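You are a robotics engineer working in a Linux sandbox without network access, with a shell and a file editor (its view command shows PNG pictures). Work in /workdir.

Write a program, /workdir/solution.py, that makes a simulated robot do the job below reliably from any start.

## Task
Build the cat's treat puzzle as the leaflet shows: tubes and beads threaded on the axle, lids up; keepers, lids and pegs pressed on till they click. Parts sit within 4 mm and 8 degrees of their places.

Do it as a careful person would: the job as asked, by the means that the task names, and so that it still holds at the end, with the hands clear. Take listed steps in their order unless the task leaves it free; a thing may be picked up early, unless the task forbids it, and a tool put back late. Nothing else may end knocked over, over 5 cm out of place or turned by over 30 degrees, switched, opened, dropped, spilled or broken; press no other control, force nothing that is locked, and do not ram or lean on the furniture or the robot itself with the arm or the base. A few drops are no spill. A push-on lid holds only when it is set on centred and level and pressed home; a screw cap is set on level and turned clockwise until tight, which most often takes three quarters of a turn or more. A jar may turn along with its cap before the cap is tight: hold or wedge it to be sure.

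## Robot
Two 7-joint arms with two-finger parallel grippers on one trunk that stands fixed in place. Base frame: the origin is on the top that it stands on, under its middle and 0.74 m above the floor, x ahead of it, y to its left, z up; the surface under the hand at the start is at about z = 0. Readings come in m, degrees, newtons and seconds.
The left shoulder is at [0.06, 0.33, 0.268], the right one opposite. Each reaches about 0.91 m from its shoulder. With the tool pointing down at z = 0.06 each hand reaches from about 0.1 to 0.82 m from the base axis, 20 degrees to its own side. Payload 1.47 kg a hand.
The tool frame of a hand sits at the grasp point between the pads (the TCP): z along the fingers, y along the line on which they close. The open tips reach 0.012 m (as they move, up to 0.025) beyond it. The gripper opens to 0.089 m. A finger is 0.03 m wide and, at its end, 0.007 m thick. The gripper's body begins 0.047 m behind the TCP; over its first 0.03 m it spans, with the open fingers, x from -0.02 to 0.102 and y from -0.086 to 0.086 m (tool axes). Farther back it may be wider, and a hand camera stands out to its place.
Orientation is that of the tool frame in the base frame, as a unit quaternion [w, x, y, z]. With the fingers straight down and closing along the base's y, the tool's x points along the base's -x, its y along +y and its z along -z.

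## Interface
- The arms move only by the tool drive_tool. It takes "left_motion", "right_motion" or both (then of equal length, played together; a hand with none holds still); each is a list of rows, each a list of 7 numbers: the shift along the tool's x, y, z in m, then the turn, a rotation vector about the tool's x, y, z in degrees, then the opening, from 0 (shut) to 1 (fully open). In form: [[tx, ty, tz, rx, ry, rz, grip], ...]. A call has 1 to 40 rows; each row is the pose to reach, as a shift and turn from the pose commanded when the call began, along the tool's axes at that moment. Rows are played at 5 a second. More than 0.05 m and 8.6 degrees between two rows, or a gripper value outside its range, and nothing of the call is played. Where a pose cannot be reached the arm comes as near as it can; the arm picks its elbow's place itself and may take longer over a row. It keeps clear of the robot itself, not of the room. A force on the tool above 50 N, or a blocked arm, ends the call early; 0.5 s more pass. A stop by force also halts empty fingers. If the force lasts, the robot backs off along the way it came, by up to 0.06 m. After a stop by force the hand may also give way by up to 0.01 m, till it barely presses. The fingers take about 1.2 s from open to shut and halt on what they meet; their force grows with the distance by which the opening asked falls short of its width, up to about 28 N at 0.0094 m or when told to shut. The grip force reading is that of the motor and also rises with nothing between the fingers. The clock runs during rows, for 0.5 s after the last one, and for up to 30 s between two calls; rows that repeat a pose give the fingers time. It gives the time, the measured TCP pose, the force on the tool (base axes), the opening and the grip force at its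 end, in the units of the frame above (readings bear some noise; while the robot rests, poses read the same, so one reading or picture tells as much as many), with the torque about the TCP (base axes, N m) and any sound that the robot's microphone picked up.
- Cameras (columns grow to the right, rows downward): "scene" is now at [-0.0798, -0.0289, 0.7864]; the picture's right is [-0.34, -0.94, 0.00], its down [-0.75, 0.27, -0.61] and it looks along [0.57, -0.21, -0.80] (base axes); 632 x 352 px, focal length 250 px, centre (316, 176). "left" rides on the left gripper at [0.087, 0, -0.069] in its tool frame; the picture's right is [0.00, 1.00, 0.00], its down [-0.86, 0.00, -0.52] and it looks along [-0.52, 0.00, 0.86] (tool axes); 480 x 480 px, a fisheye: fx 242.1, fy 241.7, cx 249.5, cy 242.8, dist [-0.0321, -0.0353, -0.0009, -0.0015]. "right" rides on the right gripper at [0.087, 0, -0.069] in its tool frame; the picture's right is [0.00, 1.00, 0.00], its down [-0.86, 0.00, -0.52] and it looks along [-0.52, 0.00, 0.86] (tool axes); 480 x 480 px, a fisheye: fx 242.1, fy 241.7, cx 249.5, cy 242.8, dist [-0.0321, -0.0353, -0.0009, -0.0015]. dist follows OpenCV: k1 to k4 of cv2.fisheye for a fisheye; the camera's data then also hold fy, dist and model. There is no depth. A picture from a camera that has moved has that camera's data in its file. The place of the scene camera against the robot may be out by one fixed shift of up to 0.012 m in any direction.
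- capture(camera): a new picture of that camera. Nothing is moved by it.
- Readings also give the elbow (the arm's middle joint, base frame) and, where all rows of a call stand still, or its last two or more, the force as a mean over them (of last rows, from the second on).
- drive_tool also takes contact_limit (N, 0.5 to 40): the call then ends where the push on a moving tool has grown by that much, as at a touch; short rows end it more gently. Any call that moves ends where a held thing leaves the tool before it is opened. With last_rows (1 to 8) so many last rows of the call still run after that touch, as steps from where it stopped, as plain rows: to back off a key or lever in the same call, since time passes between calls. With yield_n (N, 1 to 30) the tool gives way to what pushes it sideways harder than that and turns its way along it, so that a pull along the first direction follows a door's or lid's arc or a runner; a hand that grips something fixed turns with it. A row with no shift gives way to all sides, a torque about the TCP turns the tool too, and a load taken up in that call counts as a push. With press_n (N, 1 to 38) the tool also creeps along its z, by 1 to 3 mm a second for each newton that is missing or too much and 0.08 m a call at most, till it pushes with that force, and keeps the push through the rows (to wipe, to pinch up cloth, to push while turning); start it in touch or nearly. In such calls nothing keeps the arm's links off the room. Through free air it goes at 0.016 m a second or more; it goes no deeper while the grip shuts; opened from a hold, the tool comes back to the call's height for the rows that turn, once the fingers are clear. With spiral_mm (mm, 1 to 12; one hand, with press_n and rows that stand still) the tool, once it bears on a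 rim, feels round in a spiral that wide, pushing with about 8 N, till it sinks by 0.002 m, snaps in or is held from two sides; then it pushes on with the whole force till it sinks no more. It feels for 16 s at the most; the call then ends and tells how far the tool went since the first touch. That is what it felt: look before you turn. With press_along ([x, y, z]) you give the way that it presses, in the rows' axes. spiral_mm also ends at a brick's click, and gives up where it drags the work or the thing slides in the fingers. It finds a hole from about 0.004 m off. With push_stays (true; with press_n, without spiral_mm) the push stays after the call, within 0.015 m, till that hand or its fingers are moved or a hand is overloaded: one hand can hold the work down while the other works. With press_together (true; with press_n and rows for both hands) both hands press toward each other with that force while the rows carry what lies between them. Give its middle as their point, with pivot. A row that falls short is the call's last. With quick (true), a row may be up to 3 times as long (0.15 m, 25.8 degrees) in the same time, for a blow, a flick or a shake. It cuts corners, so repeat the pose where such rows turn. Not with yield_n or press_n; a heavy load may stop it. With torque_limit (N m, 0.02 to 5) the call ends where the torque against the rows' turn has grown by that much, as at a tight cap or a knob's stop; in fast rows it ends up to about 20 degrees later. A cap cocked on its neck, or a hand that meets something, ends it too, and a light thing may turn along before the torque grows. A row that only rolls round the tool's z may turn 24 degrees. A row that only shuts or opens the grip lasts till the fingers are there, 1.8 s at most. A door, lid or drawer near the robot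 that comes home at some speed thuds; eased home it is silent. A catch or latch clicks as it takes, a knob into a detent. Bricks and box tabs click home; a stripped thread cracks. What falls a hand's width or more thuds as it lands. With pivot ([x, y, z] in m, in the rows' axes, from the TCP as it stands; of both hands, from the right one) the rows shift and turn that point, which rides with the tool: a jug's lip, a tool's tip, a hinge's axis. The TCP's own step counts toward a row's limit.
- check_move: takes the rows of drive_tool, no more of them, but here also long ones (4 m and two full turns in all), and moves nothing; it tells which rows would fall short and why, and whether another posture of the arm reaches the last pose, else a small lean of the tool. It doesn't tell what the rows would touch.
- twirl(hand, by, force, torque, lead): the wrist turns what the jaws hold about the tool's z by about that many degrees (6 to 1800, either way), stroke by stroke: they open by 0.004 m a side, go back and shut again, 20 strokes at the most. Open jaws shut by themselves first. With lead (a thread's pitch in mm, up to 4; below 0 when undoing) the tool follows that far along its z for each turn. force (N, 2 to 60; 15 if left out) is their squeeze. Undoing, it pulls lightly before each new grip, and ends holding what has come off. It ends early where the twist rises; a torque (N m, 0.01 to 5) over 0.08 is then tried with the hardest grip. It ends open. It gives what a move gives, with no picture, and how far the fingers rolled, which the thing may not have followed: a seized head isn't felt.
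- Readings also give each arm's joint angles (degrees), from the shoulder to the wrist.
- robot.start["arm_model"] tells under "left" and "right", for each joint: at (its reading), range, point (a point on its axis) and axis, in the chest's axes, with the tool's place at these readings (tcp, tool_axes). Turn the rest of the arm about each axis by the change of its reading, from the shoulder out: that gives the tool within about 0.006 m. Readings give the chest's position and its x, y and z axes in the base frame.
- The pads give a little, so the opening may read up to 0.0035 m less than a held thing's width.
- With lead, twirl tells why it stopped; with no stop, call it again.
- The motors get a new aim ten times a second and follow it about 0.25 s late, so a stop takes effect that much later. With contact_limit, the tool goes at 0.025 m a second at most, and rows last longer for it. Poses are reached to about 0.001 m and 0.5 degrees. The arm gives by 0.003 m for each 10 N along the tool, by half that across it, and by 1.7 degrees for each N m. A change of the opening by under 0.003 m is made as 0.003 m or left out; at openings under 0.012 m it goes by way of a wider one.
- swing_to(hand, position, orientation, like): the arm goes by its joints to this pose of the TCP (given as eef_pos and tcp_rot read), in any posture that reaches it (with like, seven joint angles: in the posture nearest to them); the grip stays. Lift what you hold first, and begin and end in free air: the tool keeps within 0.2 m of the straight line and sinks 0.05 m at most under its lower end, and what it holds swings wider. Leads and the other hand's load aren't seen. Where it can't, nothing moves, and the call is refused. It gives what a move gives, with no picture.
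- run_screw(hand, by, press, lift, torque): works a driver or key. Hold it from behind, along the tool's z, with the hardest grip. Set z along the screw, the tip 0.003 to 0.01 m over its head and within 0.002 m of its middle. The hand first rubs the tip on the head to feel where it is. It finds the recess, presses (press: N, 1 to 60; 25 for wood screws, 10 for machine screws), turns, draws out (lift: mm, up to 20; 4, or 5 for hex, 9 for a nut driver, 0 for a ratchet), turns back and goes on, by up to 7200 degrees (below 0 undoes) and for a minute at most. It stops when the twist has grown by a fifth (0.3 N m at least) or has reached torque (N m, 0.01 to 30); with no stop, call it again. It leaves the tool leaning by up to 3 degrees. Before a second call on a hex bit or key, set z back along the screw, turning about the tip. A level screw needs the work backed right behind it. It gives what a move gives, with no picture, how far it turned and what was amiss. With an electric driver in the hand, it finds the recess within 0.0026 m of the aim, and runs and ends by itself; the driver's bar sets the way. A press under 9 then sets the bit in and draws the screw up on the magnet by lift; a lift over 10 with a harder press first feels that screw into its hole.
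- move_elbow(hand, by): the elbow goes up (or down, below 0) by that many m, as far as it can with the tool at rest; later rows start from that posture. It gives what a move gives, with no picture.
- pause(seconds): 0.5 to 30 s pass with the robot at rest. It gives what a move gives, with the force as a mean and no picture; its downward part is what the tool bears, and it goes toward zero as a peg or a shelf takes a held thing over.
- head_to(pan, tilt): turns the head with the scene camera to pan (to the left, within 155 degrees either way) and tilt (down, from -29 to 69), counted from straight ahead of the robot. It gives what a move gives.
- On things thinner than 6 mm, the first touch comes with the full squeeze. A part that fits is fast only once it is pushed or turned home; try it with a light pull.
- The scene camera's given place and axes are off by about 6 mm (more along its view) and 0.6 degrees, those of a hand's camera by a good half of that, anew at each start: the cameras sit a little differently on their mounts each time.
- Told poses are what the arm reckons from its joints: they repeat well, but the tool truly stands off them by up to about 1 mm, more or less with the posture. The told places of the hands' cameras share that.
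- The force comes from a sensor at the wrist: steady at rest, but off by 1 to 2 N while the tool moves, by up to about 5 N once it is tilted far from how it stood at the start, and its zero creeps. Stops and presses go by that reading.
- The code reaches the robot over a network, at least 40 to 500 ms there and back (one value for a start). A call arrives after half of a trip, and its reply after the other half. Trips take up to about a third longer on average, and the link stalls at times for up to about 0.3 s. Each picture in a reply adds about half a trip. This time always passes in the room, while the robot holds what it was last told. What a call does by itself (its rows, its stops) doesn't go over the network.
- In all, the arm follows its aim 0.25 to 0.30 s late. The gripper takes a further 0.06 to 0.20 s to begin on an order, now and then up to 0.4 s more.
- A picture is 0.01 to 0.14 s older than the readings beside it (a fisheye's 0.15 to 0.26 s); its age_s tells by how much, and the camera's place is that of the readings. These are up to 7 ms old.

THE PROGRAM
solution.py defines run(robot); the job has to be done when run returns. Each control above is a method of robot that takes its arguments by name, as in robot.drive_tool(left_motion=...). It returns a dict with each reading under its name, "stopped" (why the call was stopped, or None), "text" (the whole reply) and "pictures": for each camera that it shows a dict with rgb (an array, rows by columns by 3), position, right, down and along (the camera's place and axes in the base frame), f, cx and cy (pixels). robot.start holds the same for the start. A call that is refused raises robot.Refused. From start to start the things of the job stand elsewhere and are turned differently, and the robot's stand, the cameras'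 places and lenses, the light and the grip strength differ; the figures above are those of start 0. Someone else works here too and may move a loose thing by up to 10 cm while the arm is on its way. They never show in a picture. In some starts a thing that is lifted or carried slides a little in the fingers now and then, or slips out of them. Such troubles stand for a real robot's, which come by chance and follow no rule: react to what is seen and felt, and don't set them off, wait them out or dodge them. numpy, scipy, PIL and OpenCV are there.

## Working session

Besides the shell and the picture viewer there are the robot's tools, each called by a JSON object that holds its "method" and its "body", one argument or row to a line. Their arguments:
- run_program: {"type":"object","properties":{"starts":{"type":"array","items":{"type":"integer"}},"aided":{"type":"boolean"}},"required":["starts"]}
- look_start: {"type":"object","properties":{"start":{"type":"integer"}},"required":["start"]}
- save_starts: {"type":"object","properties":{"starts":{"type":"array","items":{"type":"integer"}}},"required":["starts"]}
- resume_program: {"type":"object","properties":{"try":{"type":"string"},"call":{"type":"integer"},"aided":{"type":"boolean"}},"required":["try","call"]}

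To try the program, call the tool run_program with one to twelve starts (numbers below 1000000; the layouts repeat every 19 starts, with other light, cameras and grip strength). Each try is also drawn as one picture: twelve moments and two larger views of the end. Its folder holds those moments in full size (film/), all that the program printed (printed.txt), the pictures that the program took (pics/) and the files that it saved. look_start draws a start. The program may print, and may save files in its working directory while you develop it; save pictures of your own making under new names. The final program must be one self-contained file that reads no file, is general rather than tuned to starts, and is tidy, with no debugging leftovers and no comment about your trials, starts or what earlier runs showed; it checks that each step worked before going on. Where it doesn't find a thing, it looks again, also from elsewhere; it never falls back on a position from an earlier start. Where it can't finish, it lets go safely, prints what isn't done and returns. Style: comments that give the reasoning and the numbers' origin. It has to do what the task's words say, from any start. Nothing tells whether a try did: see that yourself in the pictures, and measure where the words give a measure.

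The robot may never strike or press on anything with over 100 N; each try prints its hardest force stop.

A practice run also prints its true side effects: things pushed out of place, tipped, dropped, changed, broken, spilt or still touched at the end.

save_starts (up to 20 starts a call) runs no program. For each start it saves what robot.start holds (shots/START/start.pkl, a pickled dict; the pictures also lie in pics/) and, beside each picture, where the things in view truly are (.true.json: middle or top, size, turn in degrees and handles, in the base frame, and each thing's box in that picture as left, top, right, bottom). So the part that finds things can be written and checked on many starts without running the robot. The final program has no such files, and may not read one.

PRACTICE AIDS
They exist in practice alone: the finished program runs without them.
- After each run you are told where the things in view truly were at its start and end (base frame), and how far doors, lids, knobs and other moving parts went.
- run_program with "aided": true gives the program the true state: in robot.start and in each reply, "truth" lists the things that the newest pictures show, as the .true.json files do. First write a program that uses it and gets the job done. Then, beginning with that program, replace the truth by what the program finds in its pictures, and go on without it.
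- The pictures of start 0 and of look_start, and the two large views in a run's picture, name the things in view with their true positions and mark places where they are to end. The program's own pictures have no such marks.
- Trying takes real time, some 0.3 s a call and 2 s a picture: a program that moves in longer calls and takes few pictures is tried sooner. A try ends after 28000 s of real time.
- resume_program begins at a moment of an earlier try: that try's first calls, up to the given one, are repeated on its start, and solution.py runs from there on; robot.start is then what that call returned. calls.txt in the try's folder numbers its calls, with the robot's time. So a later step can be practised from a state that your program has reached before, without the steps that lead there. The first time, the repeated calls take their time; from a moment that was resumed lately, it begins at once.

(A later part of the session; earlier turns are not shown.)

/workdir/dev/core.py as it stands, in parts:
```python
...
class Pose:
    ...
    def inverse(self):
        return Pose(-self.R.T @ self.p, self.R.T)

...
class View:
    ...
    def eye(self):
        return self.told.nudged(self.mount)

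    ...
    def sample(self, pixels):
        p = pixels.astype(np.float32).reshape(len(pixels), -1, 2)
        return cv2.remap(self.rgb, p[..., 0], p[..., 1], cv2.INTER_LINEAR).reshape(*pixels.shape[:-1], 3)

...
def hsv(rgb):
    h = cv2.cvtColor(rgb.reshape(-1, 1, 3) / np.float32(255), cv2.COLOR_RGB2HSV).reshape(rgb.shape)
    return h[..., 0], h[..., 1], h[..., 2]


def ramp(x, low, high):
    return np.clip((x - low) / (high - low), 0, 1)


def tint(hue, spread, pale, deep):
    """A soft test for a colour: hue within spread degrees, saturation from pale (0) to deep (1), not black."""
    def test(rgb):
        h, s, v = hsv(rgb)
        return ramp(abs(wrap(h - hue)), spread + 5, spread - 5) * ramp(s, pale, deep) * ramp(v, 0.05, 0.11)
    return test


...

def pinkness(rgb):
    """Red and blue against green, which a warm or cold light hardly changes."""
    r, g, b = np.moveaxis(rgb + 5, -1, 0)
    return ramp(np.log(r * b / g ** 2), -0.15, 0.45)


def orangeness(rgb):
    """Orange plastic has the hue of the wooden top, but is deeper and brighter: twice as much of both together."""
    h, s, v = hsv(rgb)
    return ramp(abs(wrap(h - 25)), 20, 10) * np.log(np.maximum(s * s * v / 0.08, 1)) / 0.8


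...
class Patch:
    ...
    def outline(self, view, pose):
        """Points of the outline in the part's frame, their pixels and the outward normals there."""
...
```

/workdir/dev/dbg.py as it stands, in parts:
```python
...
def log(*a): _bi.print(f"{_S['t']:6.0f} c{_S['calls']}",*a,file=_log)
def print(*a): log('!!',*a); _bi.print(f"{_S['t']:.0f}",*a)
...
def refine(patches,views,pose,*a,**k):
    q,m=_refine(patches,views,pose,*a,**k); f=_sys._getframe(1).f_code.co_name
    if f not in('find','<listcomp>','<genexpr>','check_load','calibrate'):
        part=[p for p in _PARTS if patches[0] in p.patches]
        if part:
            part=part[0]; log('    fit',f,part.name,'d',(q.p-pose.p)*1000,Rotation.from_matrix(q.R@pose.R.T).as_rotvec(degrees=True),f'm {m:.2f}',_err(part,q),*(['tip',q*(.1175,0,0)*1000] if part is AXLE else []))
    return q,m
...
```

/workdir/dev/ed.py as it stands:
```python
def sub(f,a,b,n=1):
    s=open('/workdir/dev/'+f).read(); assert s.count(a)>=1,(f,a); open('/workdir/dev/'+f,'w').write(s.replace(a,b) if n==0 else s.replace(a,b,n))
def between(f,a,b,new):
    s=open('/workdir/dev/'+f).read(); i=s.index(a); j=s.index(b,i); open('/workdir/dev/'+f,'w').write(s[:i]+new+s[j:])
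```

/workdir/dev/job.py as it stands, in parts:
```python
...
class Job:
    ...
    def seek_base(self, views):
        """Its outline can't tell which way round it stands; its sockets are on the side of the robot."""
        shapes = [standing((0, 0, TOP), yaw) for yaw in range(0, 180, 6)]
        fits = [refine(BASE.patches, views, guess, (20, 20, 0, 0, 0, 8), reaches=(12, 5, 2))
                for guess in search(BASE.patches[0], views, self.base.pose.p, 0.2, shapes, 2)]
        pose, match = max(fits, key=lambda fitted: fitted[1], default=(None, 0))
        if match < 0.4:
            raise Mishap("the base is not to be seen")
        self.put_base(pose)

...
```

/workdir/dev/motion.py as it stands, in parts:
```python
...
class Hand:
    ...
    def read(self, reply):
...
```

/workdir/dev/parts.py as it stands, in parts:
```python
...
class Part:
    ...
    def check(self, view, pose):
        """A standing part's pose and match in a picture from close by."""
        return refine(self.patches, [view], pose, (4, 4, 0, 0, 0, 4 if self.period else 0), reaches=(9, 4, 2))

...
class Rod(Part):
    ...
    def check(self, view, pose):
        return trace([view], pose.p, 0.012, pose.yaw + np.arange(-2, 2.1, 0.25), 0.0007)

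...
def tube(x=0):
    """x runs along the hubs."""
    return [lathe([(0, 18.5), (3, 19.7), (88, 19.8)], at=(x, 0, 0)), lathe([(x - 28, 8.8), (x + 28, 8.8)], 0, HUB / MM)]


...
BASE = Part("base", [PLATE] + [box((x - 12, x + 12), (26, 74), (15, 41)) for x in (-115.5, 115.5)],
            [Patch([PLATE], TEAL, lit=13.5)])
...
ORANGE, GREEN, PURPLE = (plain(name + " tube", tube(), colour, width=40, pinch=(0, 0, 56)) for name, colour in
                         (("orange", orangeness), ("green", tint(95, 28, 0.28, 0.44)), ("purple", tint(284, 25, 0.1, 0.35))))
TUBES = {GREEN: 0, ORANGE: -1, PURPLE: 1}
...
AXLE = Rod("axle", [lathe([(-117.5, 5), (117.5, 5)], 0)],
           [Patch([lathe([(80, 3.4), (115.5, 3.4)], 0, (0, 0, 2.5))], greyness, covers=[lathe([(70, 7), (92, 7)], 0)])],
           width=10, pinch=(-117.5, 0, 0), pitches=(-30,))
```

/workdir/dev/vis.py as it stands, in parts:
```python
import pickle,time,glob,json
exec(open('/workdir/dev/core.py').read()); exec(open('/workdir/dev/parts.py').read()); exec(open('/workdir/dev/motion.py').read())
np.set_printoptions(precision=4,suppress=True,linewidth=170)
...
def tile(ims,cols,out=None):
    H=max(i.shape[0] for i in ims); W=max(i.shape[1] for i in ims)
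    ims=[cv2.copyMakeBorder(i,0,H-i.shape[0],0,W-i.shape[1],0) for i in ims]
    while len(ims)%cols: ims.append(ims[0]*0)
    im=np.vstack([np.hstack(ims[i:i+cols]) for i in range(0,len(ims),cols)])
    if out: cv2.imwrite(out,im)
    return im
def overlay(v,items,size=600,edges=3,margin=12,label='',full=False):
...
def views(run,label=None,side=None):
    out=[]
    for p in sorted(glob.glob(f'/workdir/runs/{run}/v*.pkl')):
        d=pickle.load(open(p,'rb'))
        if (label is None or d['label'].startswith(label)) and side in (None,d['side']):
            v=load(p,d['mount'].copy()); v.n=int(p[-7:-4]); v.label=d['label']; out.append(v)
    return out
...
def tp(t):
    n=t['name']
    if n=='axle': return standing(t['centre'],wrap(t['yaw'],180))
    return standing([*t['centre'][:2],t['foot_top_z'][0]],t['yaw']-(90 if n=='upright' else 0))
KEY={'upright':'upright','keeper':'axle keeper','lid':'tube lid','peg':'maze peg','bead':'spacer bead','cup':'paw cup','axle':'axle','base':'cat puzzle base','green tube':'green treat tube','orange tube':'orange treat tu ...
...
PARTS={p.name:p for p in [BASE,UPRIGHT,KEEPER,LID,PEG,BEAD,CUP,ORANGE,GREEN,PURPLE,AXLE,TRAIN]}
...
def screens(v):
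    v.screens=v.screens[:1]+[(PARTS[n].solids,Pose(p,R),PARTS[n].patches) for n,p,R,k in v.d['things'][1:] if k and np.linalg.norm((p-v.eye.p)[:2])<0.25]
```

View /workdir/v/a.png

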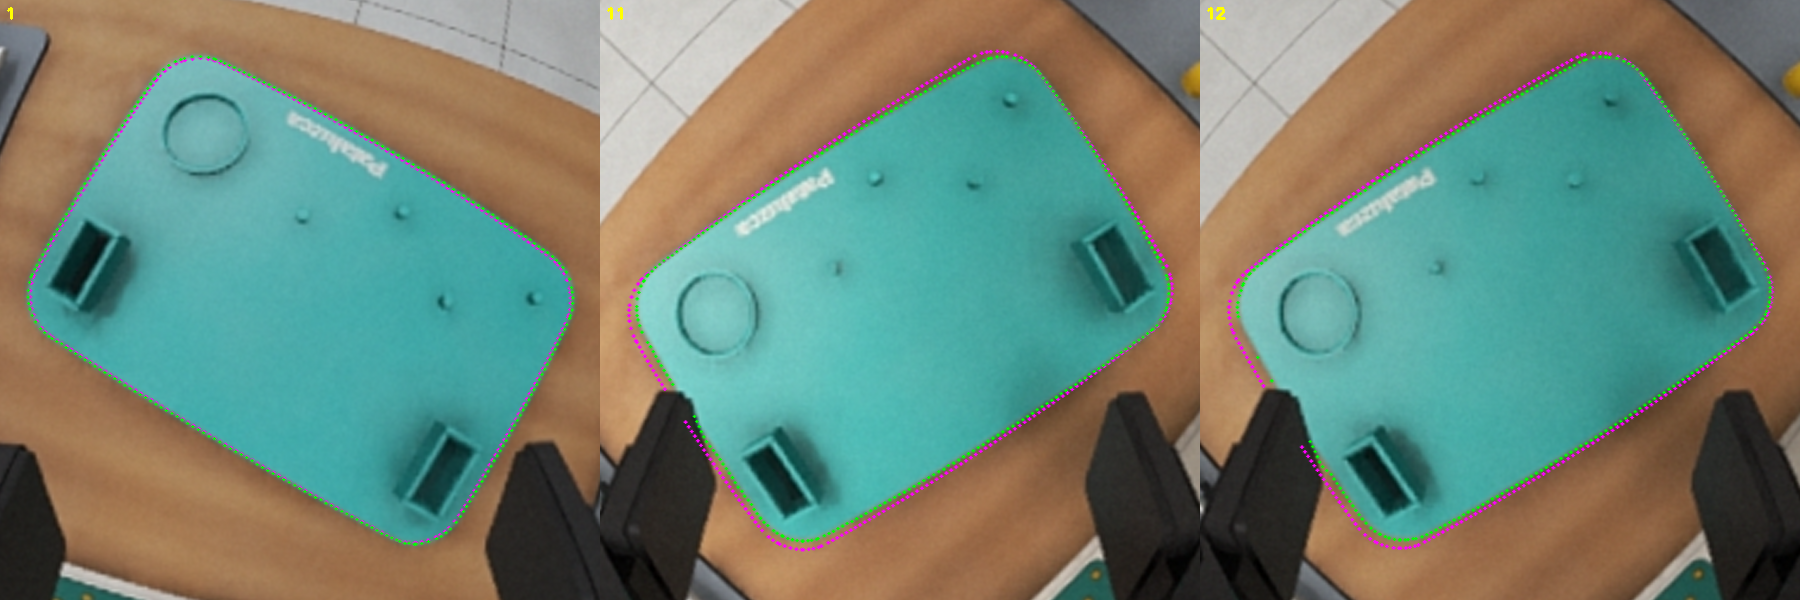

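```bash
cd /workdir/dev; cat > t41.py <<'E'
exec(open('vis.py').read())
for run in sorted(glob.glob('/workdir/runs/01[678]_start*')):
    run=run.split('/')[-1]
    out=[]
    for side in('right','left'):
        V=views(run,'overlook<calibrate',side)
        if not V: continue
        v=V[0]; p=v.d['pic']
        told=v.told.inverse()*np.array(p['position'])
        out.append(f"{side[0]} told-mine {np.round(told*1000,1)} f {p['f']:.1f}")
    cal=[l.split('CAL')[1].split('vs')[0] for l in open(f'/workdir/runs/{run}/log.txt') if ' CAL ' in l]
    print(run,*out,*cal)
E
python t41.py; grep -n "calibrate\|CAL" ../runs/018_start13/log.txt | cut -c1-160 | head -40
```

```text
016_start9
017_start9
018_start10 r told-mine [ 1.  -0.2 -0.1] f 242.1 l told-mine [-1.  -0.2 -0.5] f 242.1  right [-0.2  5.   2.4 -6.4  5.9  0.7]   left [ 1.7 -0.6 -3.2 -2.7  0.7  8.3] 
018_start11 r told-mine [-0.2 -0.3 -0. ] f 242.1 l told-mine [-1.7  0.4  0.5] f 242.1  right [ 0.2  2.4  3.9 -2.5 -1.4  1.4] 
018_start12 r told-mine [-0.   1.3  0.3] f 242.1 l told-mine [ 1.5  1.  -0.3] f 242.1  right [-0.5 -1.5 -2.4  0.2  0.8  0.7]   left [-1.8  2.4  2.3 -2.1  6.1 -0.7] 
018_start13 r told-mine [-0.3 -0.1  0. ] f 242.1 l told-mine [-1.5  1.1 -0.6] f 242.1  right [ 2.4 -3.5  4.8  1.9  4.2 -2.5]   left [-0.  -0.2  8.  -2.7 -1.9 -2.7] 
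018_start16 r told-mine [-0.7  0.7 -0. ] f 242.1 l told-mine [ 0.3  2.5 -0.6] f 242.1  right [-1.4 -0.6 -2.  -0.1  8.9 -1.2]   left [ 2.3  0.5 -2.5  5.4 -1.  -2.4] 
018_start17 r told-mine [-0.3  0.3  0.2] f 242.1 l told-mine [-1.3  1.  -0.5] f 242.1  right [-2.   0.3  7.4  3.1 -2.5  0. ]   left [ 1.5  2.2 -1.1  3.4  0.9  3.1] 
018_start19 r told-mine [ 0.5 -0.  -0.2] f 242.1 l told-mine [-1.6 -0.5 -0.6] f 242.1  right [-1.9 -0.3  4.2  5.9  1.4  3.2]   left [-1.7 -3.   0.  -9.2  0.   1.1] 
018_start20 r told-mine [-1.   0.3 -0. ] f 242.1 l told-mine [-0.5  2.  -0.5] f 242.1  right [-3.6 -0.7 -3.5 -3.1  2.2  4.7]   left [ 0.1  1.5  0.7  1.   0.7 -3.5] 
018_start21 r told-mine [0.  1.9 0. ] f 242.1 l told-mine [ 1.9  0.5 -0.2] f 242.1  right [-5.   1.7 -0.7 -0.   3.8  3.8]   left [ 2.7 -1.3  3.8 -0.   2.5 -0.2] 
018_start22 r told-mine [-0.4 -0.1 -0.2] f 242.1 l told-mine [-1.8  1.3 -0.3] f 242.1  right [ 1.9 -1.8  0.7 -4.3  5.2  2.8]   left [-1.   3.2 -4.  -8.7  2.9  0.8] 
018_start23 r told-mine [-0.2 -0.  -0.2] f 242.1 l told-mine [-1.1  1.1 -0.4] f 242.1  right [ 1.9  1.3 -7.5  1.6  3.6 -1.4]   left [-0.6 -0.6 -5.7 -2.4  4.5  1.7] 
018_start25 r told-mine [ 0.7  0.6 -0.2] f 242.1 l told-mine [ 0.1 -0.9 -0.5] f 242.1  right [-2.5 -1.1  5.8  4.6 -3.7  2.8]   left [-0.5  0.8 -3.8 -1.2  6.1  3. ] 
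3:     6 c2 STEP 1 calibrate right
4:    11 c6   pic 1 r overlook<calibrate
7:    17 c10   pic 2 r calibrate
8:    22 c14   pic 3 r calibrate
9:    28 c18   pic 4 r calibrate
10:    35 c22   pic 5 r calibrate
11:    41 c26   pic 6 r calibrate
12:    41 c26  CAL right [ 2.4 -3.5  4.8  1.9  4.2 -2.5] vs truth [-0.2  0.2 -0.5 -0. ]
27:    67 c45 STEP 3 calibrate left
28:    78 c50   pic 13 l overlook<calibrate
31:    84 c54   pic 14 l calibrate
32:    90 c58   pic 15 l calibrate
33:    96 c62   pic 16 l calibrate
35:   103 c66   pic 17 l calibrate
36:   108 c70   pic 18 l calibrate
37:   108 c70 !! calibrate: the views of the base don't agree
38:   111 c73   pic 19 l overlook<calibrate
41:   117 c77   pic 20 l calibrate
42:   123 c81   pic 21 l calibrate
43:   128 c85   pic 22 l calibrate
44:   134 c88   pic 23 l calibrate
45:   139 c92   pic 24 l calibrate
46:   139 c92  CAL left [-0.  -0.2  8.  -2.7 -1.9 -2.7] vs truth [-0.4  0.1 -0.5 -0.1]
```

```bash
cd /workdir/dev; sed -n 27,46p ../runs/018_start13/log.txt | cut -c1-170; grep -n "purple" ../runs/018_start16/log.txt | cut -c1-190 | head -30
```

```text
    67 c45 STEP 3 calibrate left
    78 c50   pic 13 l overlook<calibrate
    78 c50     fit seek_base base d [ 5.7 -1.8  0. ] [ 0.   0.  -6.3] m 0.39 vs truth [-0.5 -4.6 -0.5  0.7]
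    78 c50     fit seek_base base d [-27.8   0.3   0. ] [ 0.   0.  -1.3] m 0.41 vs truth [-48.9 -53.5  -0.5  89.7]
    84 c54   pic 14 l calibrate
    90 c58   pic 15 l calibrate
    96 c62   pic 16 l calibrate
   102 c64    move_elbow left 0.042121510442150234 [ 19.  35.  28.  89.  16.  44. -70.]
   103 c66   pic 17 l calibrate
   108 c70   pic 18 l calibrate
   108 c70 !! calibrate: the views of the base don't agree
   111 c73   pic 19 l overlook<calibrate
   111 c73     fit seek_base base d [0.2 2.4 0. ] [ 0.   0.  -1.3] m 0.52 vs truth [-0.7 -3.1 -0.5 -0.3]
   111 c73     fit seek_base base d [-0.5  2.5 -0. ] [0.  0.  2.5] m 0.08 vs truth [-235.4   21.    -0.5    9.5]
   117 c77   pic 20 l calibrate
   123 c81   pic 21 l calibrate
   128 c85   pic 22 l calibrate
   134 c88   pic 23 l calibrate
   139 c92   pic 24 l calibrate
   139 c92  CAL left [-0.  -0.2  8.  -2.7 -1.9 -2.7] vs truth [-0.4  0.1 -0.5 -0.1]
39:   112 c70     find purple tube 0.81  [ 1.3  0.3  0.  -0.2]
87:   203 c118     fit check purple tube d [-1.3  0.6  0. ] [ 0.  0. -2.] m 0.97 vs truth [-0.   1.   0.  -2.2]
95:   230 c130       truth purple treat tube [0.348, 0.142, 0.044] yaw 102.0 tilt 0
106:   261 c146 STEP 10 thread_tube purple tube 
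110:   270 c154     fit sight purple tube d [-0.7 -0.6  0. ] [0.  0.  2.2] m 0.55 vs truth [-0.5 -0.5  0.   0.2]
113:   274 c158     fit check purple tube d [ 0.   0.2 -0. ] [ 0.   0.  -0.8] m 0.53 vs truth [-0.4 -0.3  0.  -0.6]
116:   282 c164     find purple tube 0.66  [-0.5 -0.6  0.   1. ] 0.65  [-0.5 -0.6  0.   1.3]
119:   289 c170     find purple tube
122:   297 c177     find purple tube 0.56  [-0.6 -0.2  0.   1.1]
125:   305 c183     find purple tube
126:   305 c183 !! thread_tube: not found: purple tube
129:   313 c190     find purple tube 0.68  [-0.5 -0.6  0.   0.9] 0.64  [-0.5 -0.6  0.   0.8]
132:   320 c196     find purple tube 0.49  [-0.6 -0.5 -0.  -0.3]
135:   328 c203     find purple tube 0.57  [-0.6 -0.1  0.   0.3]
138:   336 c209     find purple tube 0.49  [-0.3 -0.6  0.   4.2]
139:   336 c209 !! thread_tube: not found: purple tube
142:   344 c216     find purple tube 0.67  [-0.5 -0.5 -0.   1.3] 0.67  [-0.5 -0.6  0.   1.1] 0.65  [-0.4 -0.6  0.   1.3] 0.64  [-0.4 -0.6  0.   1.2]
145:   351 c222     find purple tube
148:   360 c229     find purple tube 0.57  [-0.7 -0.5  0.   0.7]
151:   367 c235     find purple tube 0.51  [-0.2 -0.7  0.   1.6]
152:   367 c235 !! thread_tube: not found: purple tube
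155:   375 c242     find purple tube 0.60  [-0.4 -0.8  0.   0.9] 0.53  [-0.6 -0.7  0.  15.4]
158:   383 c248     find purple tube
161:   391 c255     find purple tube 0.56  [-0.8 -0.3  0.   1. ]
164:   398 c261     find purple tube 0.54  [-0.5 -0.4  0.   1.7] 0.50  [-0.5 -0.4  0.   3.6]
165:   398 c261 !! thread_tube: not found: purple tube
168:   407 c268     find purple tube 0.67  [-0.6 -0.6  0.   0.9]
171:   414 c274     find purple tube
174:   422 c281     find purple tube 0.57  [-0.5 -0.2  0.   0.3]
177:   430 c287     find purple tube
```

```bash
cd /workdir/dev; cat > t42.py <<'E'
exec(open('vis.py').read())
ims=[]
for run,ns in (('018_start16',(32,33,34)),('018_start21',None),('018_start22',None)):
    V=views(run)
    if ns is None: ns=[v.n for v in V][-4:-1]
    for v in V:
        if v.n in ns:
            T=[tp(t) for t in v.truth if t['name']=='purple treat tube']
            if not T: continue
            q,m=refine(PURPLE.patches,[v],T[0],(4,4,0,0,0,6),reaches=(9,4,2))
            ims.append(overlay(v,[(PURPLE.patches[0],q)],size=480,label=f'{run[-2:]} {v.n} {v.label[:10]} {m:.2f}'))
tile(ims,3,'/workdir/v/a.png')
E
python t42.py
```

```text
(no output)
```

View /workdir/v/a.png

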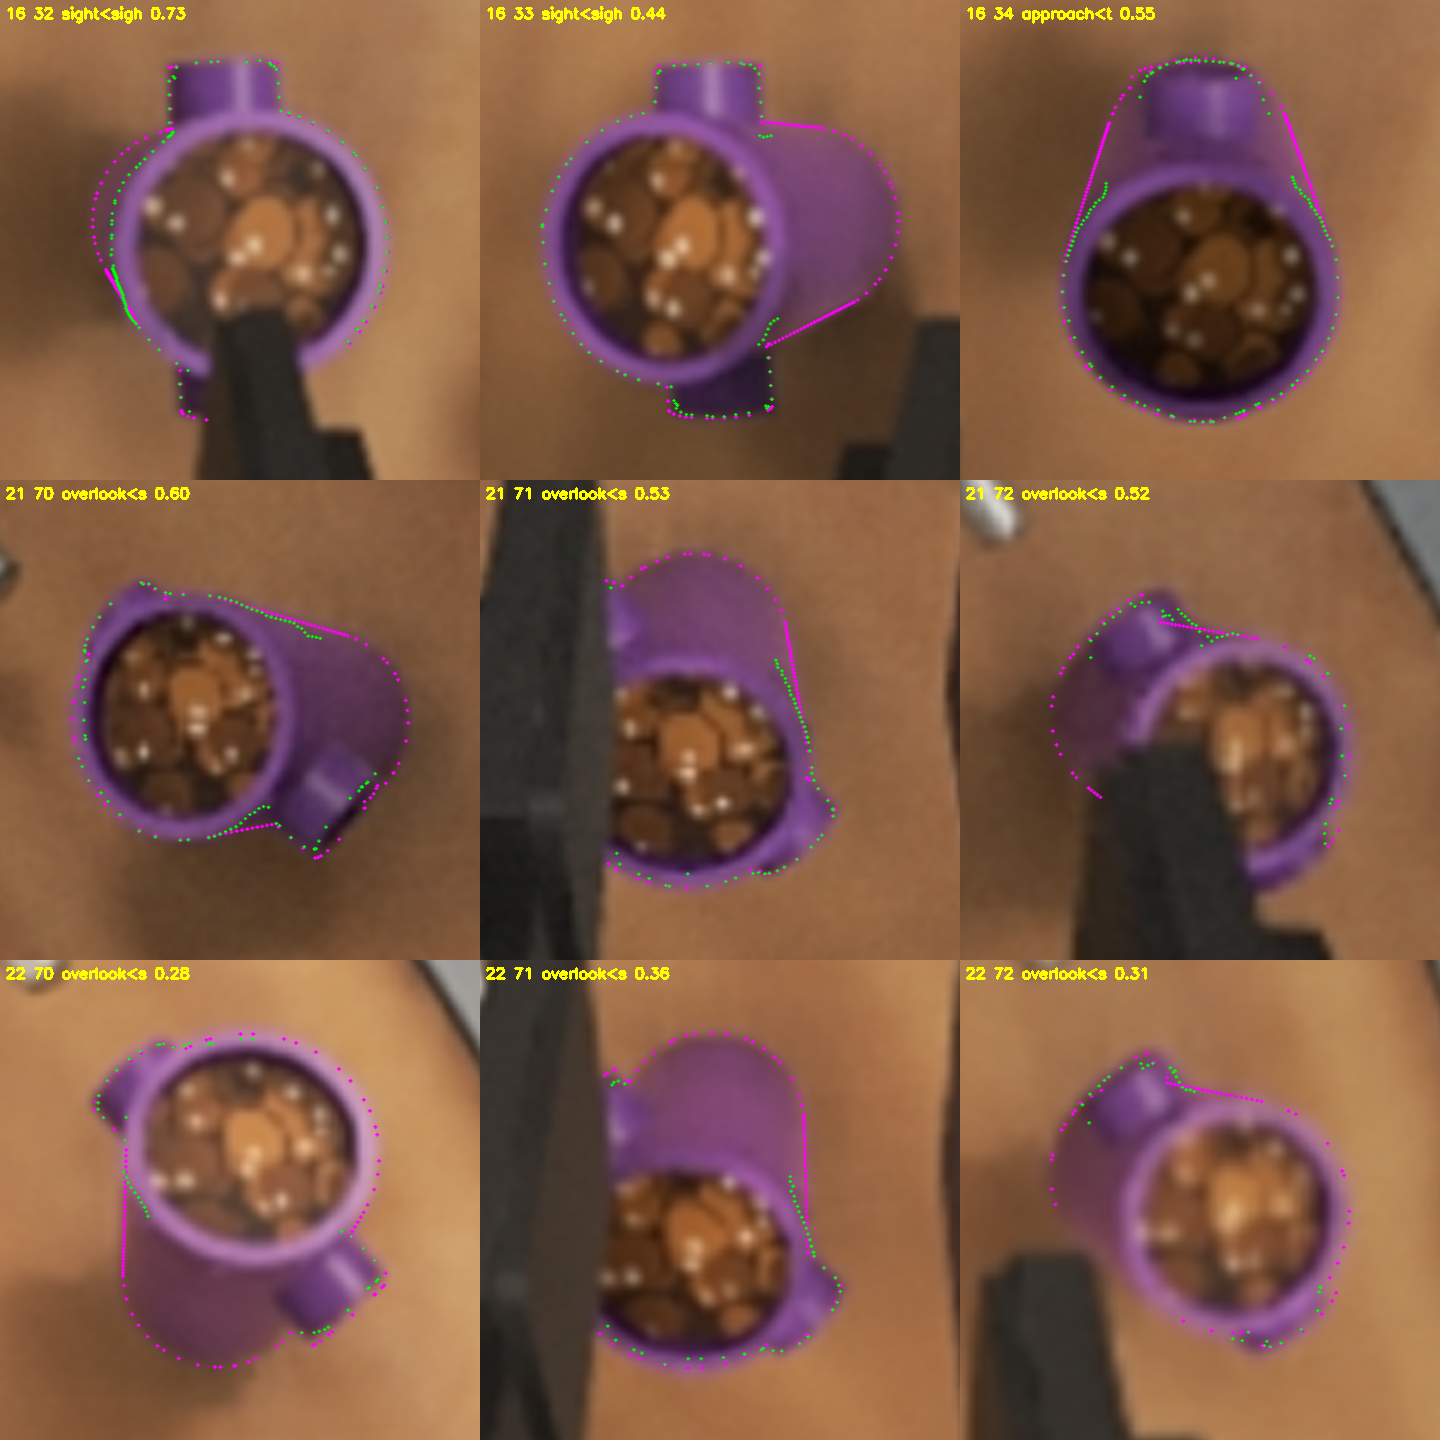

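```bash
cd /workdir/dev; cat > t43.py <<'E'
exec(open('vis.py').read())
import sys
part=PARTS[sys.argv[1]]
for run in sorted(glob.glob('/workdir/runs/018_start*')):
    run=run.split('/')[-1]; R={}
    for v in views(run):
        if v.n<7: continue
        for t in v.truth or []:
            if t['name']!=KEY[part.name] or t.get('tilt',0)>3 or t['foot_top_z'][0]>0.02: continue
            q=tp(t)
            if np.linalg.norm((q.p-v.eye.p)[:2])>0.16: continue
            screens(v)
            pts,px,n=part.patches[0].outline(v,q)
            if len(px)<10: continue
            k=(v.d['side'][0],'wood' if q.p[2]<0.004 else 'mat')
            R.setdefault(k,[]).append(np.c_[v.sample(px-2*n),v.sample(px+2.5*n)])
    for k,a in R.items():
        a=np.vstack(a); f=lambda c:np.log((c[:,0]+5)*(c[:,2]+5)/(c[:,1]+5)**2)
        h,s,_=hsv(a[:,:3].copy()); 
        print(run[-2:],*k,len(a),'in',np.percentile(f(a[:,:3]),[5,25,50,95]).round(2),'out',np.percentile(f(a[:,3:]),[5,50,75,95]).round(2),'hue',np.percentile(h,[5,50,95]).round(),'sat',np.percentile(s,[5,50,95]).round(2))
E
python t43.py "purple tube"
```

```text
10 l mat 355 in [0.45 0.66 0.75 1.07] out [-0.01  0.04  0.07  0.2 ] hue [280. 287. 309.] sat [0.23 0.36 0.47]
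10 r wood 1811 in [0.5  0.71 0.88 1.17] out [-0.02  0.07  0.11  0.46] hue [281. 307. 350.] sat [0.36 0.41 0.51]
12 l mat 342 in [0.41 0.6  0.69 1.13] out [-0.12 -0.06 -0.04  0.01] hue [274. 279. 306.] sat [0.2  0.35 0.51]
12 r wood 1767 in [0.48 0.7  0.85 1.12] out [-0.05  0.02  0.06  0.28] hue [282. 308. 351.] sat [0.34 0.4  0.49]
13 l mat 394 in [0.07 0.63 0.77 1.14] out [-0.07  0.04  0.07  0.15] hue [271. 285. 312.] sat [0.05 0.36 0.49]
13 r wood 1754 in [0.58 0.74 0.9  1.2 ] out [-0.03  0.03  0.06  0.36] hue [287. 315. 346.] sat [0.36 0.42 0.51]
16 l mat 332 in [0.56 0.65 0.75 1.11] out [0.   0.03 0.06 0.09] hue [269. 273. 289.] sat [0.29 0.39 0.5 ]
16 r wood 4365 in [0.58 0.7  0.83 1.08] out [-0.04  0.    0.05  0.2 ] hue [288. 306. 339.] sat [0.33 0.38 0.46]
17 l mat 333 in [0.41 0.67 0.73 1.07] out [-0.05  0.01  0.04  0.11] hue [272. 277. 296.] sat [0.21 0.37 0.49]
17 r wood 1681 in [0.44 0.68 0.83 1.16] out [-0.09 -0.01  0.03  0.14] hue [273. 296. 346.] sat [0.3  0.39 0.52]
17 r mat 181 in [0.51 0.59 0.68 1.07] out [-0.08  0.03  0.92  1.79] hue [276. 319. 336.] sat [0.32 0.36 0.49]
19 l mat 338 in [0.32 0.62 0.73 1.03] out [-0.08 -0.    0.02  0.05] hue [264. 270. 288.] sat [0.18 0.39 0.5 ]
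19 r wood 1787 in [0.43 0.65 0.81 1.17] out [-0.09 -0.02  0.03  0.52] hue [281. 310. 353.] sat [0.32 0.39 0.51]
20 l mat 335 in [0.59 0.74 0.79 1.13] out [0.01 0.07 0.1  0.14] hue [267. 273. 290.] sat [0.32 0.4  0.51]
20 r wood 1924 in [0.54 0.72 0.85 1.11] out [-0.07  0.01  0.04  0.19] hue [271. 290. 330.] sat [0.3  0.38 0.51]
21 l mat 343 in [0.46 0.61 0.7  1.05] out [-0.05  0.03  0.05  0.13] hue [284. 292. 318.] sat [0.24 0.33 0.46]
21 r wood 3770 in [0.56 0.71 0.83 1.18] out [-0.04  0.01  0.04  0.19] hue [285. 306. 343.] sat [0.31 0.39 0.5 ]
22 l mat 327 in [0.36 0.63 0.71 0.96] out [-0.07  0.01  0.04  0.07] hue [267. 272. 290.] sat [0.19 0.37 0.47]
22 r wood 3855 in [0.53 0.72 0.84 1.12] out [-0.06  0.02  0.05  0.16] hue [295. 314. 350.] sat [0.3  0.41 0.46]
23 l mat 328 in [0.37 0.67 0.79 1.08] out [-0.04  0.04  0.06  0.09] hue [265. 271. 286.] sat [0.2  0.4  0.51]
23 r wood 1691 in [0.54 0.71 0.87 1.16] out [-0.05  0.03  0.07  0.29] hue [274. 294. 337.] sat [0.32 0.39 0.52]
25 l mat 333 in [0.51 0.65 0.77 1.12] out [-0.02  0.04  0.05  0.09] hue [278. 282. 307.] sat [0.25 0.37 0.49]
```

```bash
cd /workdir/dev; python - <<'E'
exec(open('ed.py').read())
between('core.py','def pinkness','def orangeness','''def magenta(rgb):
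    """Red and blue against green, which neither the light's colour nor the wood's glow changes:
    about 0 for wood and mat, 0.3 for the pink cup, 0.5 to 1.2 for the purple tube."""
    r, g, b = np.moveaxis(rgb + 5, -1, 0)
    return np.log(r * b / g ** 2)


def pinkness(rgb):
    return ramp(magenta(rgb), -0.15, 0.45)


def purpleness(rgb):
    """The red beads are as high in magenta, but have no more blue than green."""
    return ramp(magenta(rgb), 0.1, 0.65) * ramp(rgb[..., 2] / (rgb[..., 1] + 5), 0.8, 1.1)


''')
sub('parts.py','("purple", tint(284, 25, 0.1, 0.35))','("purple", purpleness)')
sub('job.py','(20, 20, 0, 0, 0, 8), reaches=(12, 5, 2))','(20, 20, 5, 0, 0, 8), reaches=(12, 5, 2))')
E
cat > t44.py <<'E'
exec(open('vis.py').read())
import sys
R={}
for run in sorted(glob.glob('/workdir/runs/018_start*')):
    run=run.split('/')[-1]
    for v in views(run):
        if v.n<7 or v.n>75 or 'calibrate' in v.label: continue
        screens(v)
        for t in v.truth or []:
            P=[p for p in PARTS.values() if KEY.get(p.name)==t['name'] and p not in(AXLE,BASE)]
            if not P or (sys.argv[1:] and P[0].name not in sys.argv[1:]): continue
            part=P[0]
            if t.get('tilt',0)>3 or t['foot_top_z'][0]>0.017: continue
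            q=tp(t)
            if np.linalg.norm((q.p-v.eye.p)[:2])>0.13: continue
            if len(part.patches[0].outline(v,q)[0])<15: continue
            s,m=part.check(v,q)
            R.setdefault((part.name,'wood' if q.p[2]<0.004 else 'mat' if q.p[2]<0.012 else 'base','far' if v.eye.p[2]>0.29 else 'near'),[]).append((m,np.linalg.norm(s.p-q.p)*1000,run[-2:],v.n))
for k,a in sorted(R.items()):
    m=np.array([x[0] for x in a]); e=np.array([x[1] for x in a])
    print(f'{str(k):40s}',len(a),'m',np.percentile(m,[0,5,25,50]).round(2),'err',np.percentile(e,[50,95,100]).round(1),[(x[2],x[3]) for x in sorted(a)[:3]])
E
time python t44.py
```

```text
('bead', 'mat', 'far')                   93 m [0.85 0.88 1.   1.  ] err [0.8 1.8 2.7] [('20', 7), ('20', 41), ('17', 7)]
('bead', 'mat', 'near')                  78 m [0.71 0.78 0.89 1.  ] err [0.8 1.8 2.3] [('12', 57), ('10', 21), ('10', 47)]
('cup', 'mat', 'far')                    37 m [0.7  0.77 0.84 0.92] err [0.5 1.8 2.1] [('20', 75), ('20', 53), ('10', 8)]
('cup', 'mat', 'near')                   15 m [0.75 0.83 0.9  0.93] err [0.6 1.5 1.5] [('10', 61), ('17', 74), ('13', 71)]
('green tube', 'mat', 'far')             88 m [0.72 0.74 0.82 0.9 ] err [0.5 1.2 1.3] [('16', 59), ('16', 35), ('16', 71)]
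('green tube', 'mat', 'near')            52 m [0.14 0.4  0.75 0.9 ] err [0.7 4.3 9.2] [('19', 33), ('19', 35), ('12', 38)]
('green tube', 'wood', 'near')           55 m [0.48 0.63 0.83 0.93] err [0.7 2.1 2.8] [('13', 52), ('12', 49), ('19', 46)]
('keeper', 'mat', 'far')                 141 m [0.52 0.66 0.85 0.96] err [0.6 2.2 3.7] [('16', 24), ('13', 32), ('12', 27)]
('keeper', 'mat', 'near')                59 m [0.59 0.67 0.93 0.97] err [0.7 1.8 1.8] [('17', 20), ('16', 25), ('22', 25)]
('lid', 'mat', 'far')                    114 m [0.95 1.   1.   1.  ] err [0.8 1.3 2.7] [('19', 15), ('19', 16), ('22', 17)]
('lid', 'mat', 'near')                   143 m [0.72 0.84 0.93 0.99] err [0.6 1.3 2. ] [('17', 65), ('20', 56), ('19', 67)]
('lid', 'wood', 'near')                  8 m [0.76 0.77 0.8  0.83] err [0.5 0.8 0.8] [('17', 68), ('17', 71), ('10', 68)]
('orange tube', 'mat', 'far')            23 m [0.85 0.91 0.96 0.98] err [0.7 1.1 1.2] [('22', 17), ('23', 18), ('25', 17)]
('orange tube', 'mat', 'near')           20 m [0.84 0.86 0.89 0.93] err [0.9 1.5 1.5] [('19', 31), ('22', 29), ('21', 29)]
('orange tube', 'wood', 'near')          42 m [0.84 0.9  0.95 0.98] err [0.4 1.  1.5] [('17', 53), ('13', 61), ('13', 62)]
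('peg', 'mat', 'far')                    36 m [1. 1. 1. 1.] err [0.6 1.5 1.9] [('20', 8), ('16', 24), ('13', 32)]
('peg', 'mat', 'near')                   40 m [0.76 0.77 0.88 0.98] err [0.6 1.2 1.5] [('12', 71), ('10', 63), ('17', 61)]
('purple tube', 'mat', 'far')            13 m [0.75 0.75 0.77 0.82] err [0.5 1.  1.3] [('19', 15), ('12', 17), ('23', 17)]
('purple tube', 'mat', 'near')           12 m [0.65 0.82 0.96 0.97] err [0.6 1.1 1.3] [('17', 35), ('23', 28), ('16', 28)]
('purple tube', 'wood', 'far')           120 m [0.82 0.85 0.94 0.97] err [0.6 1.1 1.5] [('21', 52), ('16', 49), ('22', 36)]
('purple tube', 'wood', 'near')          99 m [0.48 0.66 0.9  0.96] err [0.5 1.3 1.7] [('13', 43), ('10', 35), ('12', 40)]
('upright', 'base', 'far')               12 m [0.75 0.75 0.79 0.88] err [0.8 2.9 4.8] [('23', 60), ('12', 70), ('10', 60)]
('upright', 'base', 'near')              55 m [0.23 0.45 0.73 0.88] err [0.8 1.9 4.9] [('23', 58), ('10', 69), ('12', 72)]
('upright', 'mat', 'far')                95 m [0.73 0.87 0.92 0.96] err [0.5 1.4 2.5] [('19', 24), ('19', 26), ('12', 27)]
('upright', 'mat', 'near')               27 m [0.9  0.92 0.97 0.97] err [0.6 1.9 2.1] [('17', 20), ('17', 24), ('16', 21)]
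real	0m19.775s
user	0m19.275s
sys	0m0.371s
```

```bash
cd /workdir/dev; cat > t45.py <<'E'
exec(open('vis.py').read())
import sys
ims=[]
for a in sys.argv[1:]:
    run,n,name=a.split(':'); part=[p for k,p in PARTS.items() if k.startswith(name)][0]
    if '_' not in run: run='018_start'+run
    v=[v for v in views(run) if v.n==int(n)][0]; screens(v)
    T=[tp(t) for t in v.truth if t['name']==KEY[part.name]]
    q=min(T,key=lambda q:np.linalg.norm((q.p-v.eye.p)[:2]))
    q,m=part.check(v,q)
    ims.append(overlay(v,[(p,q) for p in part.patches],size=440,label=f'{run[-2:]} {v.n} {v.label[:10]} {m:.2f}'))
tile(ims,4,'/workdir/v/a.png')
E
python t45.py 19:33:green 19:35:green 12:38:green 13:52:green 12:49:green 13:43:purple 10:35:purple 16:24:keeper
```

```text
(no output)
```

View /workdir/v/a.png

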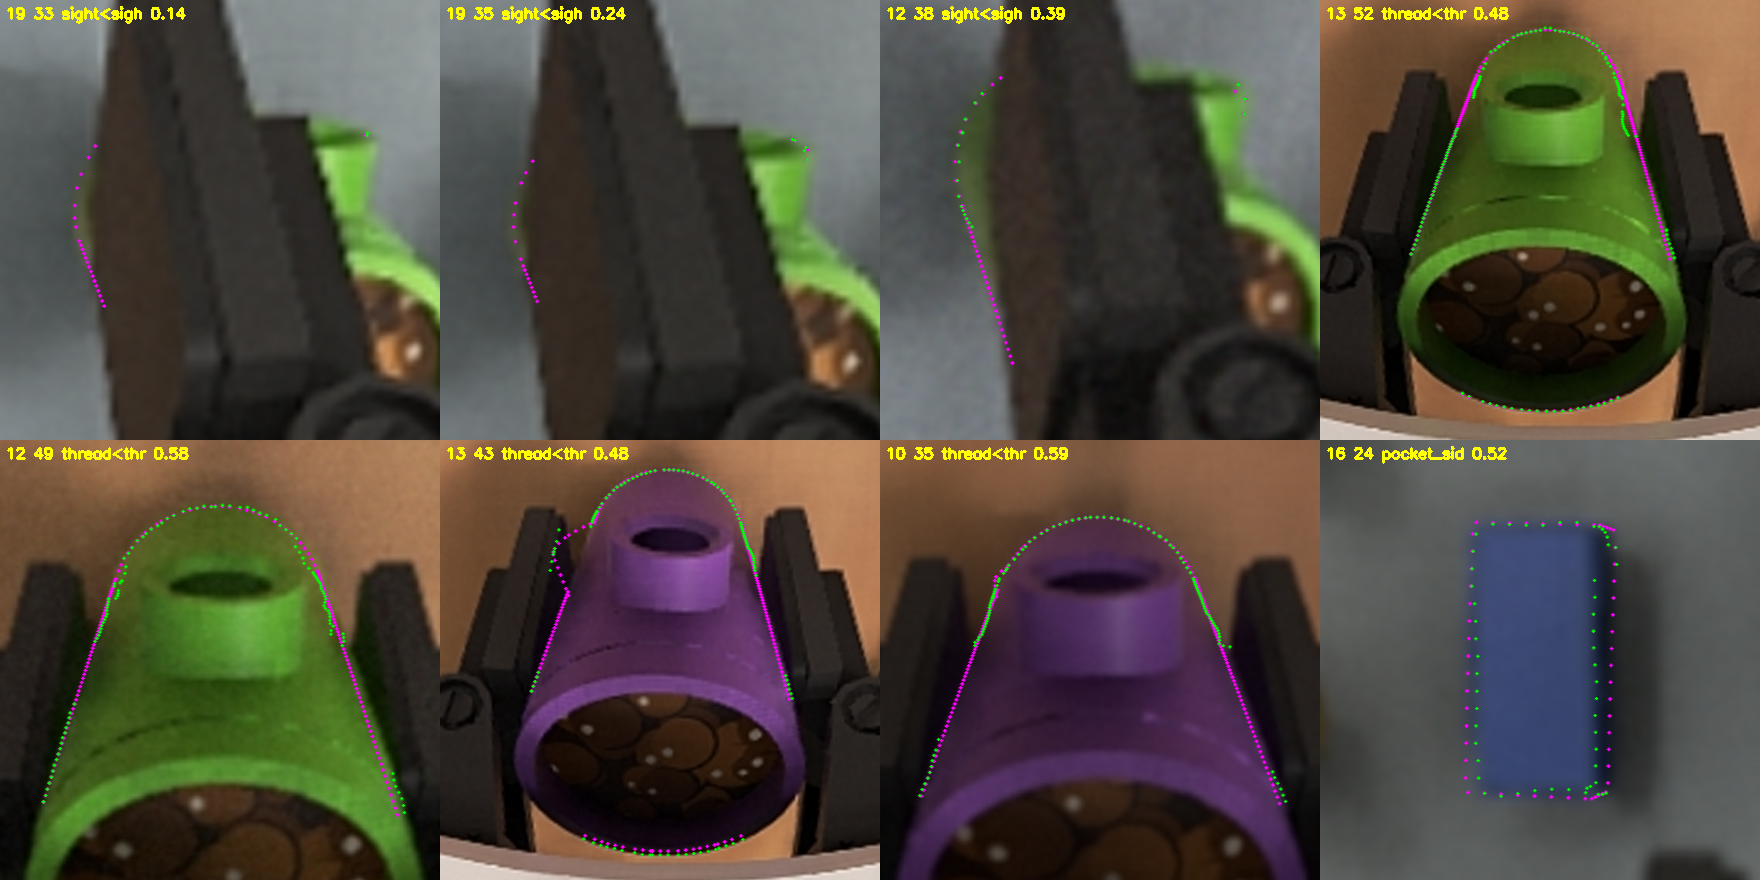

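```bash
cd /workdir/runs; grep -n "STEP 9" -A28 018_start25/log.txt | cut -c1-190; grep -n "axle" 018_start25/log.txt | head -5 | cut -c1-190; echo; grep -n "STEP 6" -A75 018_start12/log.txt | cut -c1-170 | grep -v "steer"
```

```text
94:   253 c126 STEP 9 present_axle
95-   260 c130   pic 29 l approach<take<present_axle
96-   260 c130       truth purple treat tube [0.322, 0.14, 0.044] yaw 102.0 tilt 0
97-   260 c130     rod m 1.41 true z [0.018, 0.028] vs truth [4.1 1.3 0.  0.3]
98-   264 c132     touch close_on<take<present_ short 0.2 [435.9  33.6  38.7] F [-0.5 -2.2 -0.2]
99-   266 c133     grip 0.000 w 0.0095 F [-0.7 -2.  -0.1] J [ 67  18 -28 137 -68  14 110]
100-   268 c134    STOP stopped in row 5 (left hand): the held thing left the tool; the comman None drive<head_for<move<present_axle
101-   268 c134 !! present_axle: the axle slipped out of the fingers
102-   273 c137   pic 30 l overlook<survey<approach<take<present_axle
103-   273 c137       truth axle [0.546, 0.039, 0.023] yaw 3.0 tilt 0
104-   277 c140   pic 31 l overlook<survey<approach<take<present_axle
105-   277 c140     find axle 0.76  [  50.  -236.     0.    83.4] 0.74  [  52.  -236.2  -10.    83.4] 0.70  [  54.  -236.3  -18.    83.4]
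106-   277 c140 !! present_axle: the axle is out of reach
107-   277 c140 !! present_axle: the axle is out of reach
108-   277 c140 !! present_axle: the axle is out of reach
109-   277 c140 !! present_axle: the axle is out of reach
110-   277 c140 !! Not done: present_axle
111-   286 c143    move_elbow left 0.027987257348102257 [ 11. -17. -34. 120. -10.  75. -19.]
112-   286 c143 !! end 143 calls 31 pics
38:   128 c69     find axle 1.37  [ 1.4 -0.2  0.   0.6] 0.63  [-146.2 -133.3  -18.    82.2] 0.45  [  55.1 -117.4  -10.    85. ]
94:   253 c126 STEP 9 present_axle
95:   260 c130   pic 29 l approach<take<present_axle
100:   268 c134    STOP stopped in row 5 (left hand): the held thing left the tool; the comman None drive<head_for<move<present_axle
101:   268 c134 !! present_axle: the axle slipped out of the fingers

46:   129 c73 STEP 6 fit_upright
47-   138 c78   pic 20 r pocket_side<fit_upright
48-   138 c78     fit check upright d [-0.1 -0.1  0. ] [0. 0. 0.] m 0.90 vs truth [-0.  -0.1  0.   0. ]
49-   138 c78  pocket -1 0.0429149020268268
50-   143 c81   pic 21 r approach<fit_upright
51-   143 c81     fit check upright d [ 0.7 -0.1  0. ] [0.  0.  0.1] m 0.96 vs truth [ 0.6 -0.3  0.   0.1]
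52-   148 c83     touch close_on<fit_upright short -0.2 [ 525.2 -635.1  107.8] F [-0.5 -0.1  0.2]
53-   150 c84     grip 0.000 w 0.0158 F [-0.6 -0.1  0.1] J [ -2  29 -36 105  21  53 -47]
54-   157 c87   pic 22 r carry_over<fit_upright
55-   157 c87       truth upright [0.422, -0.128, 0.134] yaw -67.0 tilt 0
56-   157 c87     load upright slid [0. 0. 0.] refit [0.8 0.2 0.3] m 0.97 vs truth [ 0.5  0.5  0.2 -0.3]
57-   157 c87     fit check_base base d [ 0.1 -0.3  0. ] [ 0.  0. -0.] m 0.94 vs truth [ 0.  -0.3 -0.5 -0.2]
58-   163 c89    STOP stopped in row 19 (right hand): the force on the tool changed by as mu None drive<touch<lower<fit_upright
59-   163 c89     touch lower<fit_upright short 10.8 [ 423.8 -127.1  119.5] F [ 0.5 -0.4  0.9]
64-   176 c96    STOP stopped in row 19 (right hand): the force on the tool changed by as mu None drive<touch<lower<fit_upright
65-   176 c96     touch lower<fit_upright short 10.8 [ 424.4 -127.7  119.5] F [-1.3  0.   0.4]
70-   188 c103    STOP stopped in row 10 (right hand): the force on the tool changed by as mu None drive<touch<lower<fit_upright
71-   188 c103     touch lower<fit_upright short 31.7 [ 423.7 -126.9  140.4] F [-0.5 -1.  -0.7]
72-   193 c106    STOP stopped in row 10 (right hand): the force on the tool changed by as mu None drive<touch<lower<fit_upright
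73-   193 c106     touch lower<fit_upright short 33.1 [ 422.2 -126.5  141.8] F [1.7 0.  0.1]
74-   199 c109    STOP stopped in row 11 (right hand): the force on the tool changed by as mu None drive<touch<lower<fit_upright
75-   199 c109     touch lower<fit_upright short 32.6 [ 421.6 -127.6  141.3] F [1.  0.2 0.2]
76-   206 c112    STOP stopped in row 19 (right hand): the force on the tool changed by as mu None drive<touch<lower<fit_upright
77-   206 c112     touch lower<fit_upright short 10.7 [ 422.5 -128.5  119.4] F [0.5 1.1 0.8]
82-   217 c119    STOP stopped in row 10 (right hand): the force on the tool changed by as mu None drive<touch<lower<fit_upright
83-   217 c119     touch lower<fit_upright short 32.1 [ 422.3 -129.   140.8] F [-0.3  0.5 -0.8]
84-   218 c120 !! fit_upright: the upright doesn't go in
85-   230 c124    STOP stopped in row 14 (right hand): the force on the tool changed by as mu None drive<touch<set_down<recover
86-   230 c124     touch set_down<recover short 8.8 [ 525.7 -635.1  112.5] F [-0.3  0.1  0.4]
87-   232 c125     grip 0.034 w 0.0338 F [-0.2  0.  -0.1] J [ -5  28 -32 104  18  54 -45]
88-   237 c129   pic 23 r pocket_side<fit_upright
89-   237 c129     fit check upright d [-0.5  0.1  0. ] [ 0.   0.  -0.1] m 0.92 vs truth [ 0.2  0.4  0.  -0.4]
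90-   237 c129  pocket -1 -0.3512135311520036
91-   242 c132   pic 24 r approach<fit_upright
92-   242 c132     fit check upright d [ 0.2 -0.4  0. ] [0.  0.  0.4] m 0.97 vs truth [0.4 0.1 0.  0. ]
93-   247 c134     touch close_on<fit_upright short -0.7 [ 525.  -634.1  107.3] F [-0.2  0.3 -0.1]
94-   248 c135     grip 0.000 w 0.0158 F [-0.3  0.2 -0.1] J [ -5  28 -32 105  18  52 -45]
95-   255 c138   pic 25 r carry_over<fit_upright
96-   255 c138     load upright slid [0. 0. 0.] refit [ 1.4  0.7 -0.5] m 0.98 vs truth [ 0.7 -0.1  0.4 -0. ]
97-   255 c138     fit check_base base d [-1.1 -0.6 -0. ] [0.  0.  0.6] m 0.93 vs truth [-0.   0.  -0.5  0.5]
98-   262 c140    STOP stopped in row 21 (right hand): the force on the tool changed by as mu None drive<touch<lower<fit_upright
99-   262 c140     touch lower<fit_upright short 6.2 [ 421.3 -129.   114.7] F [-0.6 -0.4  0.6]
100-   263 c141     grip 0.030 w 0.0299 F [-0.6 -0.4  0. ] J [ 30   0  -1 138   0  43   6]
101-   267 c144   pic 26 r confirm<fit_upright
102-   267 c144       truth upright [0.421, -0.129, 0.079] yaw -66.0 tilt 0
103-   267 c144     fit check_base base d [-0.1  0.   0. ] [0. 0. 0.] m 0.94 vs truth [-0.2  0.1 -0.5  0.5]
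104-   267 c144     fit check upright d [1.2 0.5 0. ] [ 0.   0.  -0.2] m 0.82 vs truth [ 1.1  0.6  0.  -0.8]
105-   267 c144 STEP 7 fit_upright
106-   273 c147    move_elbow right 0.025671379091334323 [  3. -16. -50. 143.  23.  28. -66.]
107-   275 c149   pic 27 r pocket_side<fit_upright
108-   275 c149     fit check upright d [-0.1  0.9  0. ] [0. 0. 0.] m 0.85 vs truth [-0.3  0.4 -0.  -0.3]
109-   275 c149  pocket 1 -0.2641265293153184
110-   279 c152   pic 28 r approach<fit_upright
111-   279 c152     fit check upright d [ 0.3 -0.3  0. ] [ 0.   0.  -0.1] m 0.99 vs truth [-0.   0.1 -0.  -0.4]
112-   284 c154     touch close_on<fit_upright short -0.3 [ 445.1 -634.5  107.7] F [-0.5 -0.1  0.1]
113-   286 c155     grip 0.000 w 0.0158 F [-0.6 -0.3  0.3] J [ -2  16 -38 122  14  46 -48]
114-   291 c158   pic 29 r carry_over<fit_upright
115-   291 c158       truth upright [0.512, -0.341, 0.135] yaw 113.0 tilt 0
116-   291 c158     load upright slid [0. 0. 0.] refit [1.3 0.8 0.6] m 0.96 vs truth [0.2 0.3 0.4 0.3]
117-   291 c158     fit check_base base d [-0.9  0.5  0. ] [ 0.   0.  -0.1] m 0.99 vs truth [-1.   0.5 -0.5  0.3]
118-   298 c160    STOP stopped in row 21 (right hand): the force on the tool changed by as mu None drive<touch<lower<fit_upright
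119-   298 c160     touch lower<fit_upright short 8.1 [ 512.6 -339.9  116.8] F [-0.4  0.3  0.2]
120-   299 c161     grip 0.030 w 0.0299 F [ 0.  -0.1 -0.4] J [ 18   6 -19 130   2  44 -26]
121-   302 c164   pic 30 r confirm<fit_upright
```

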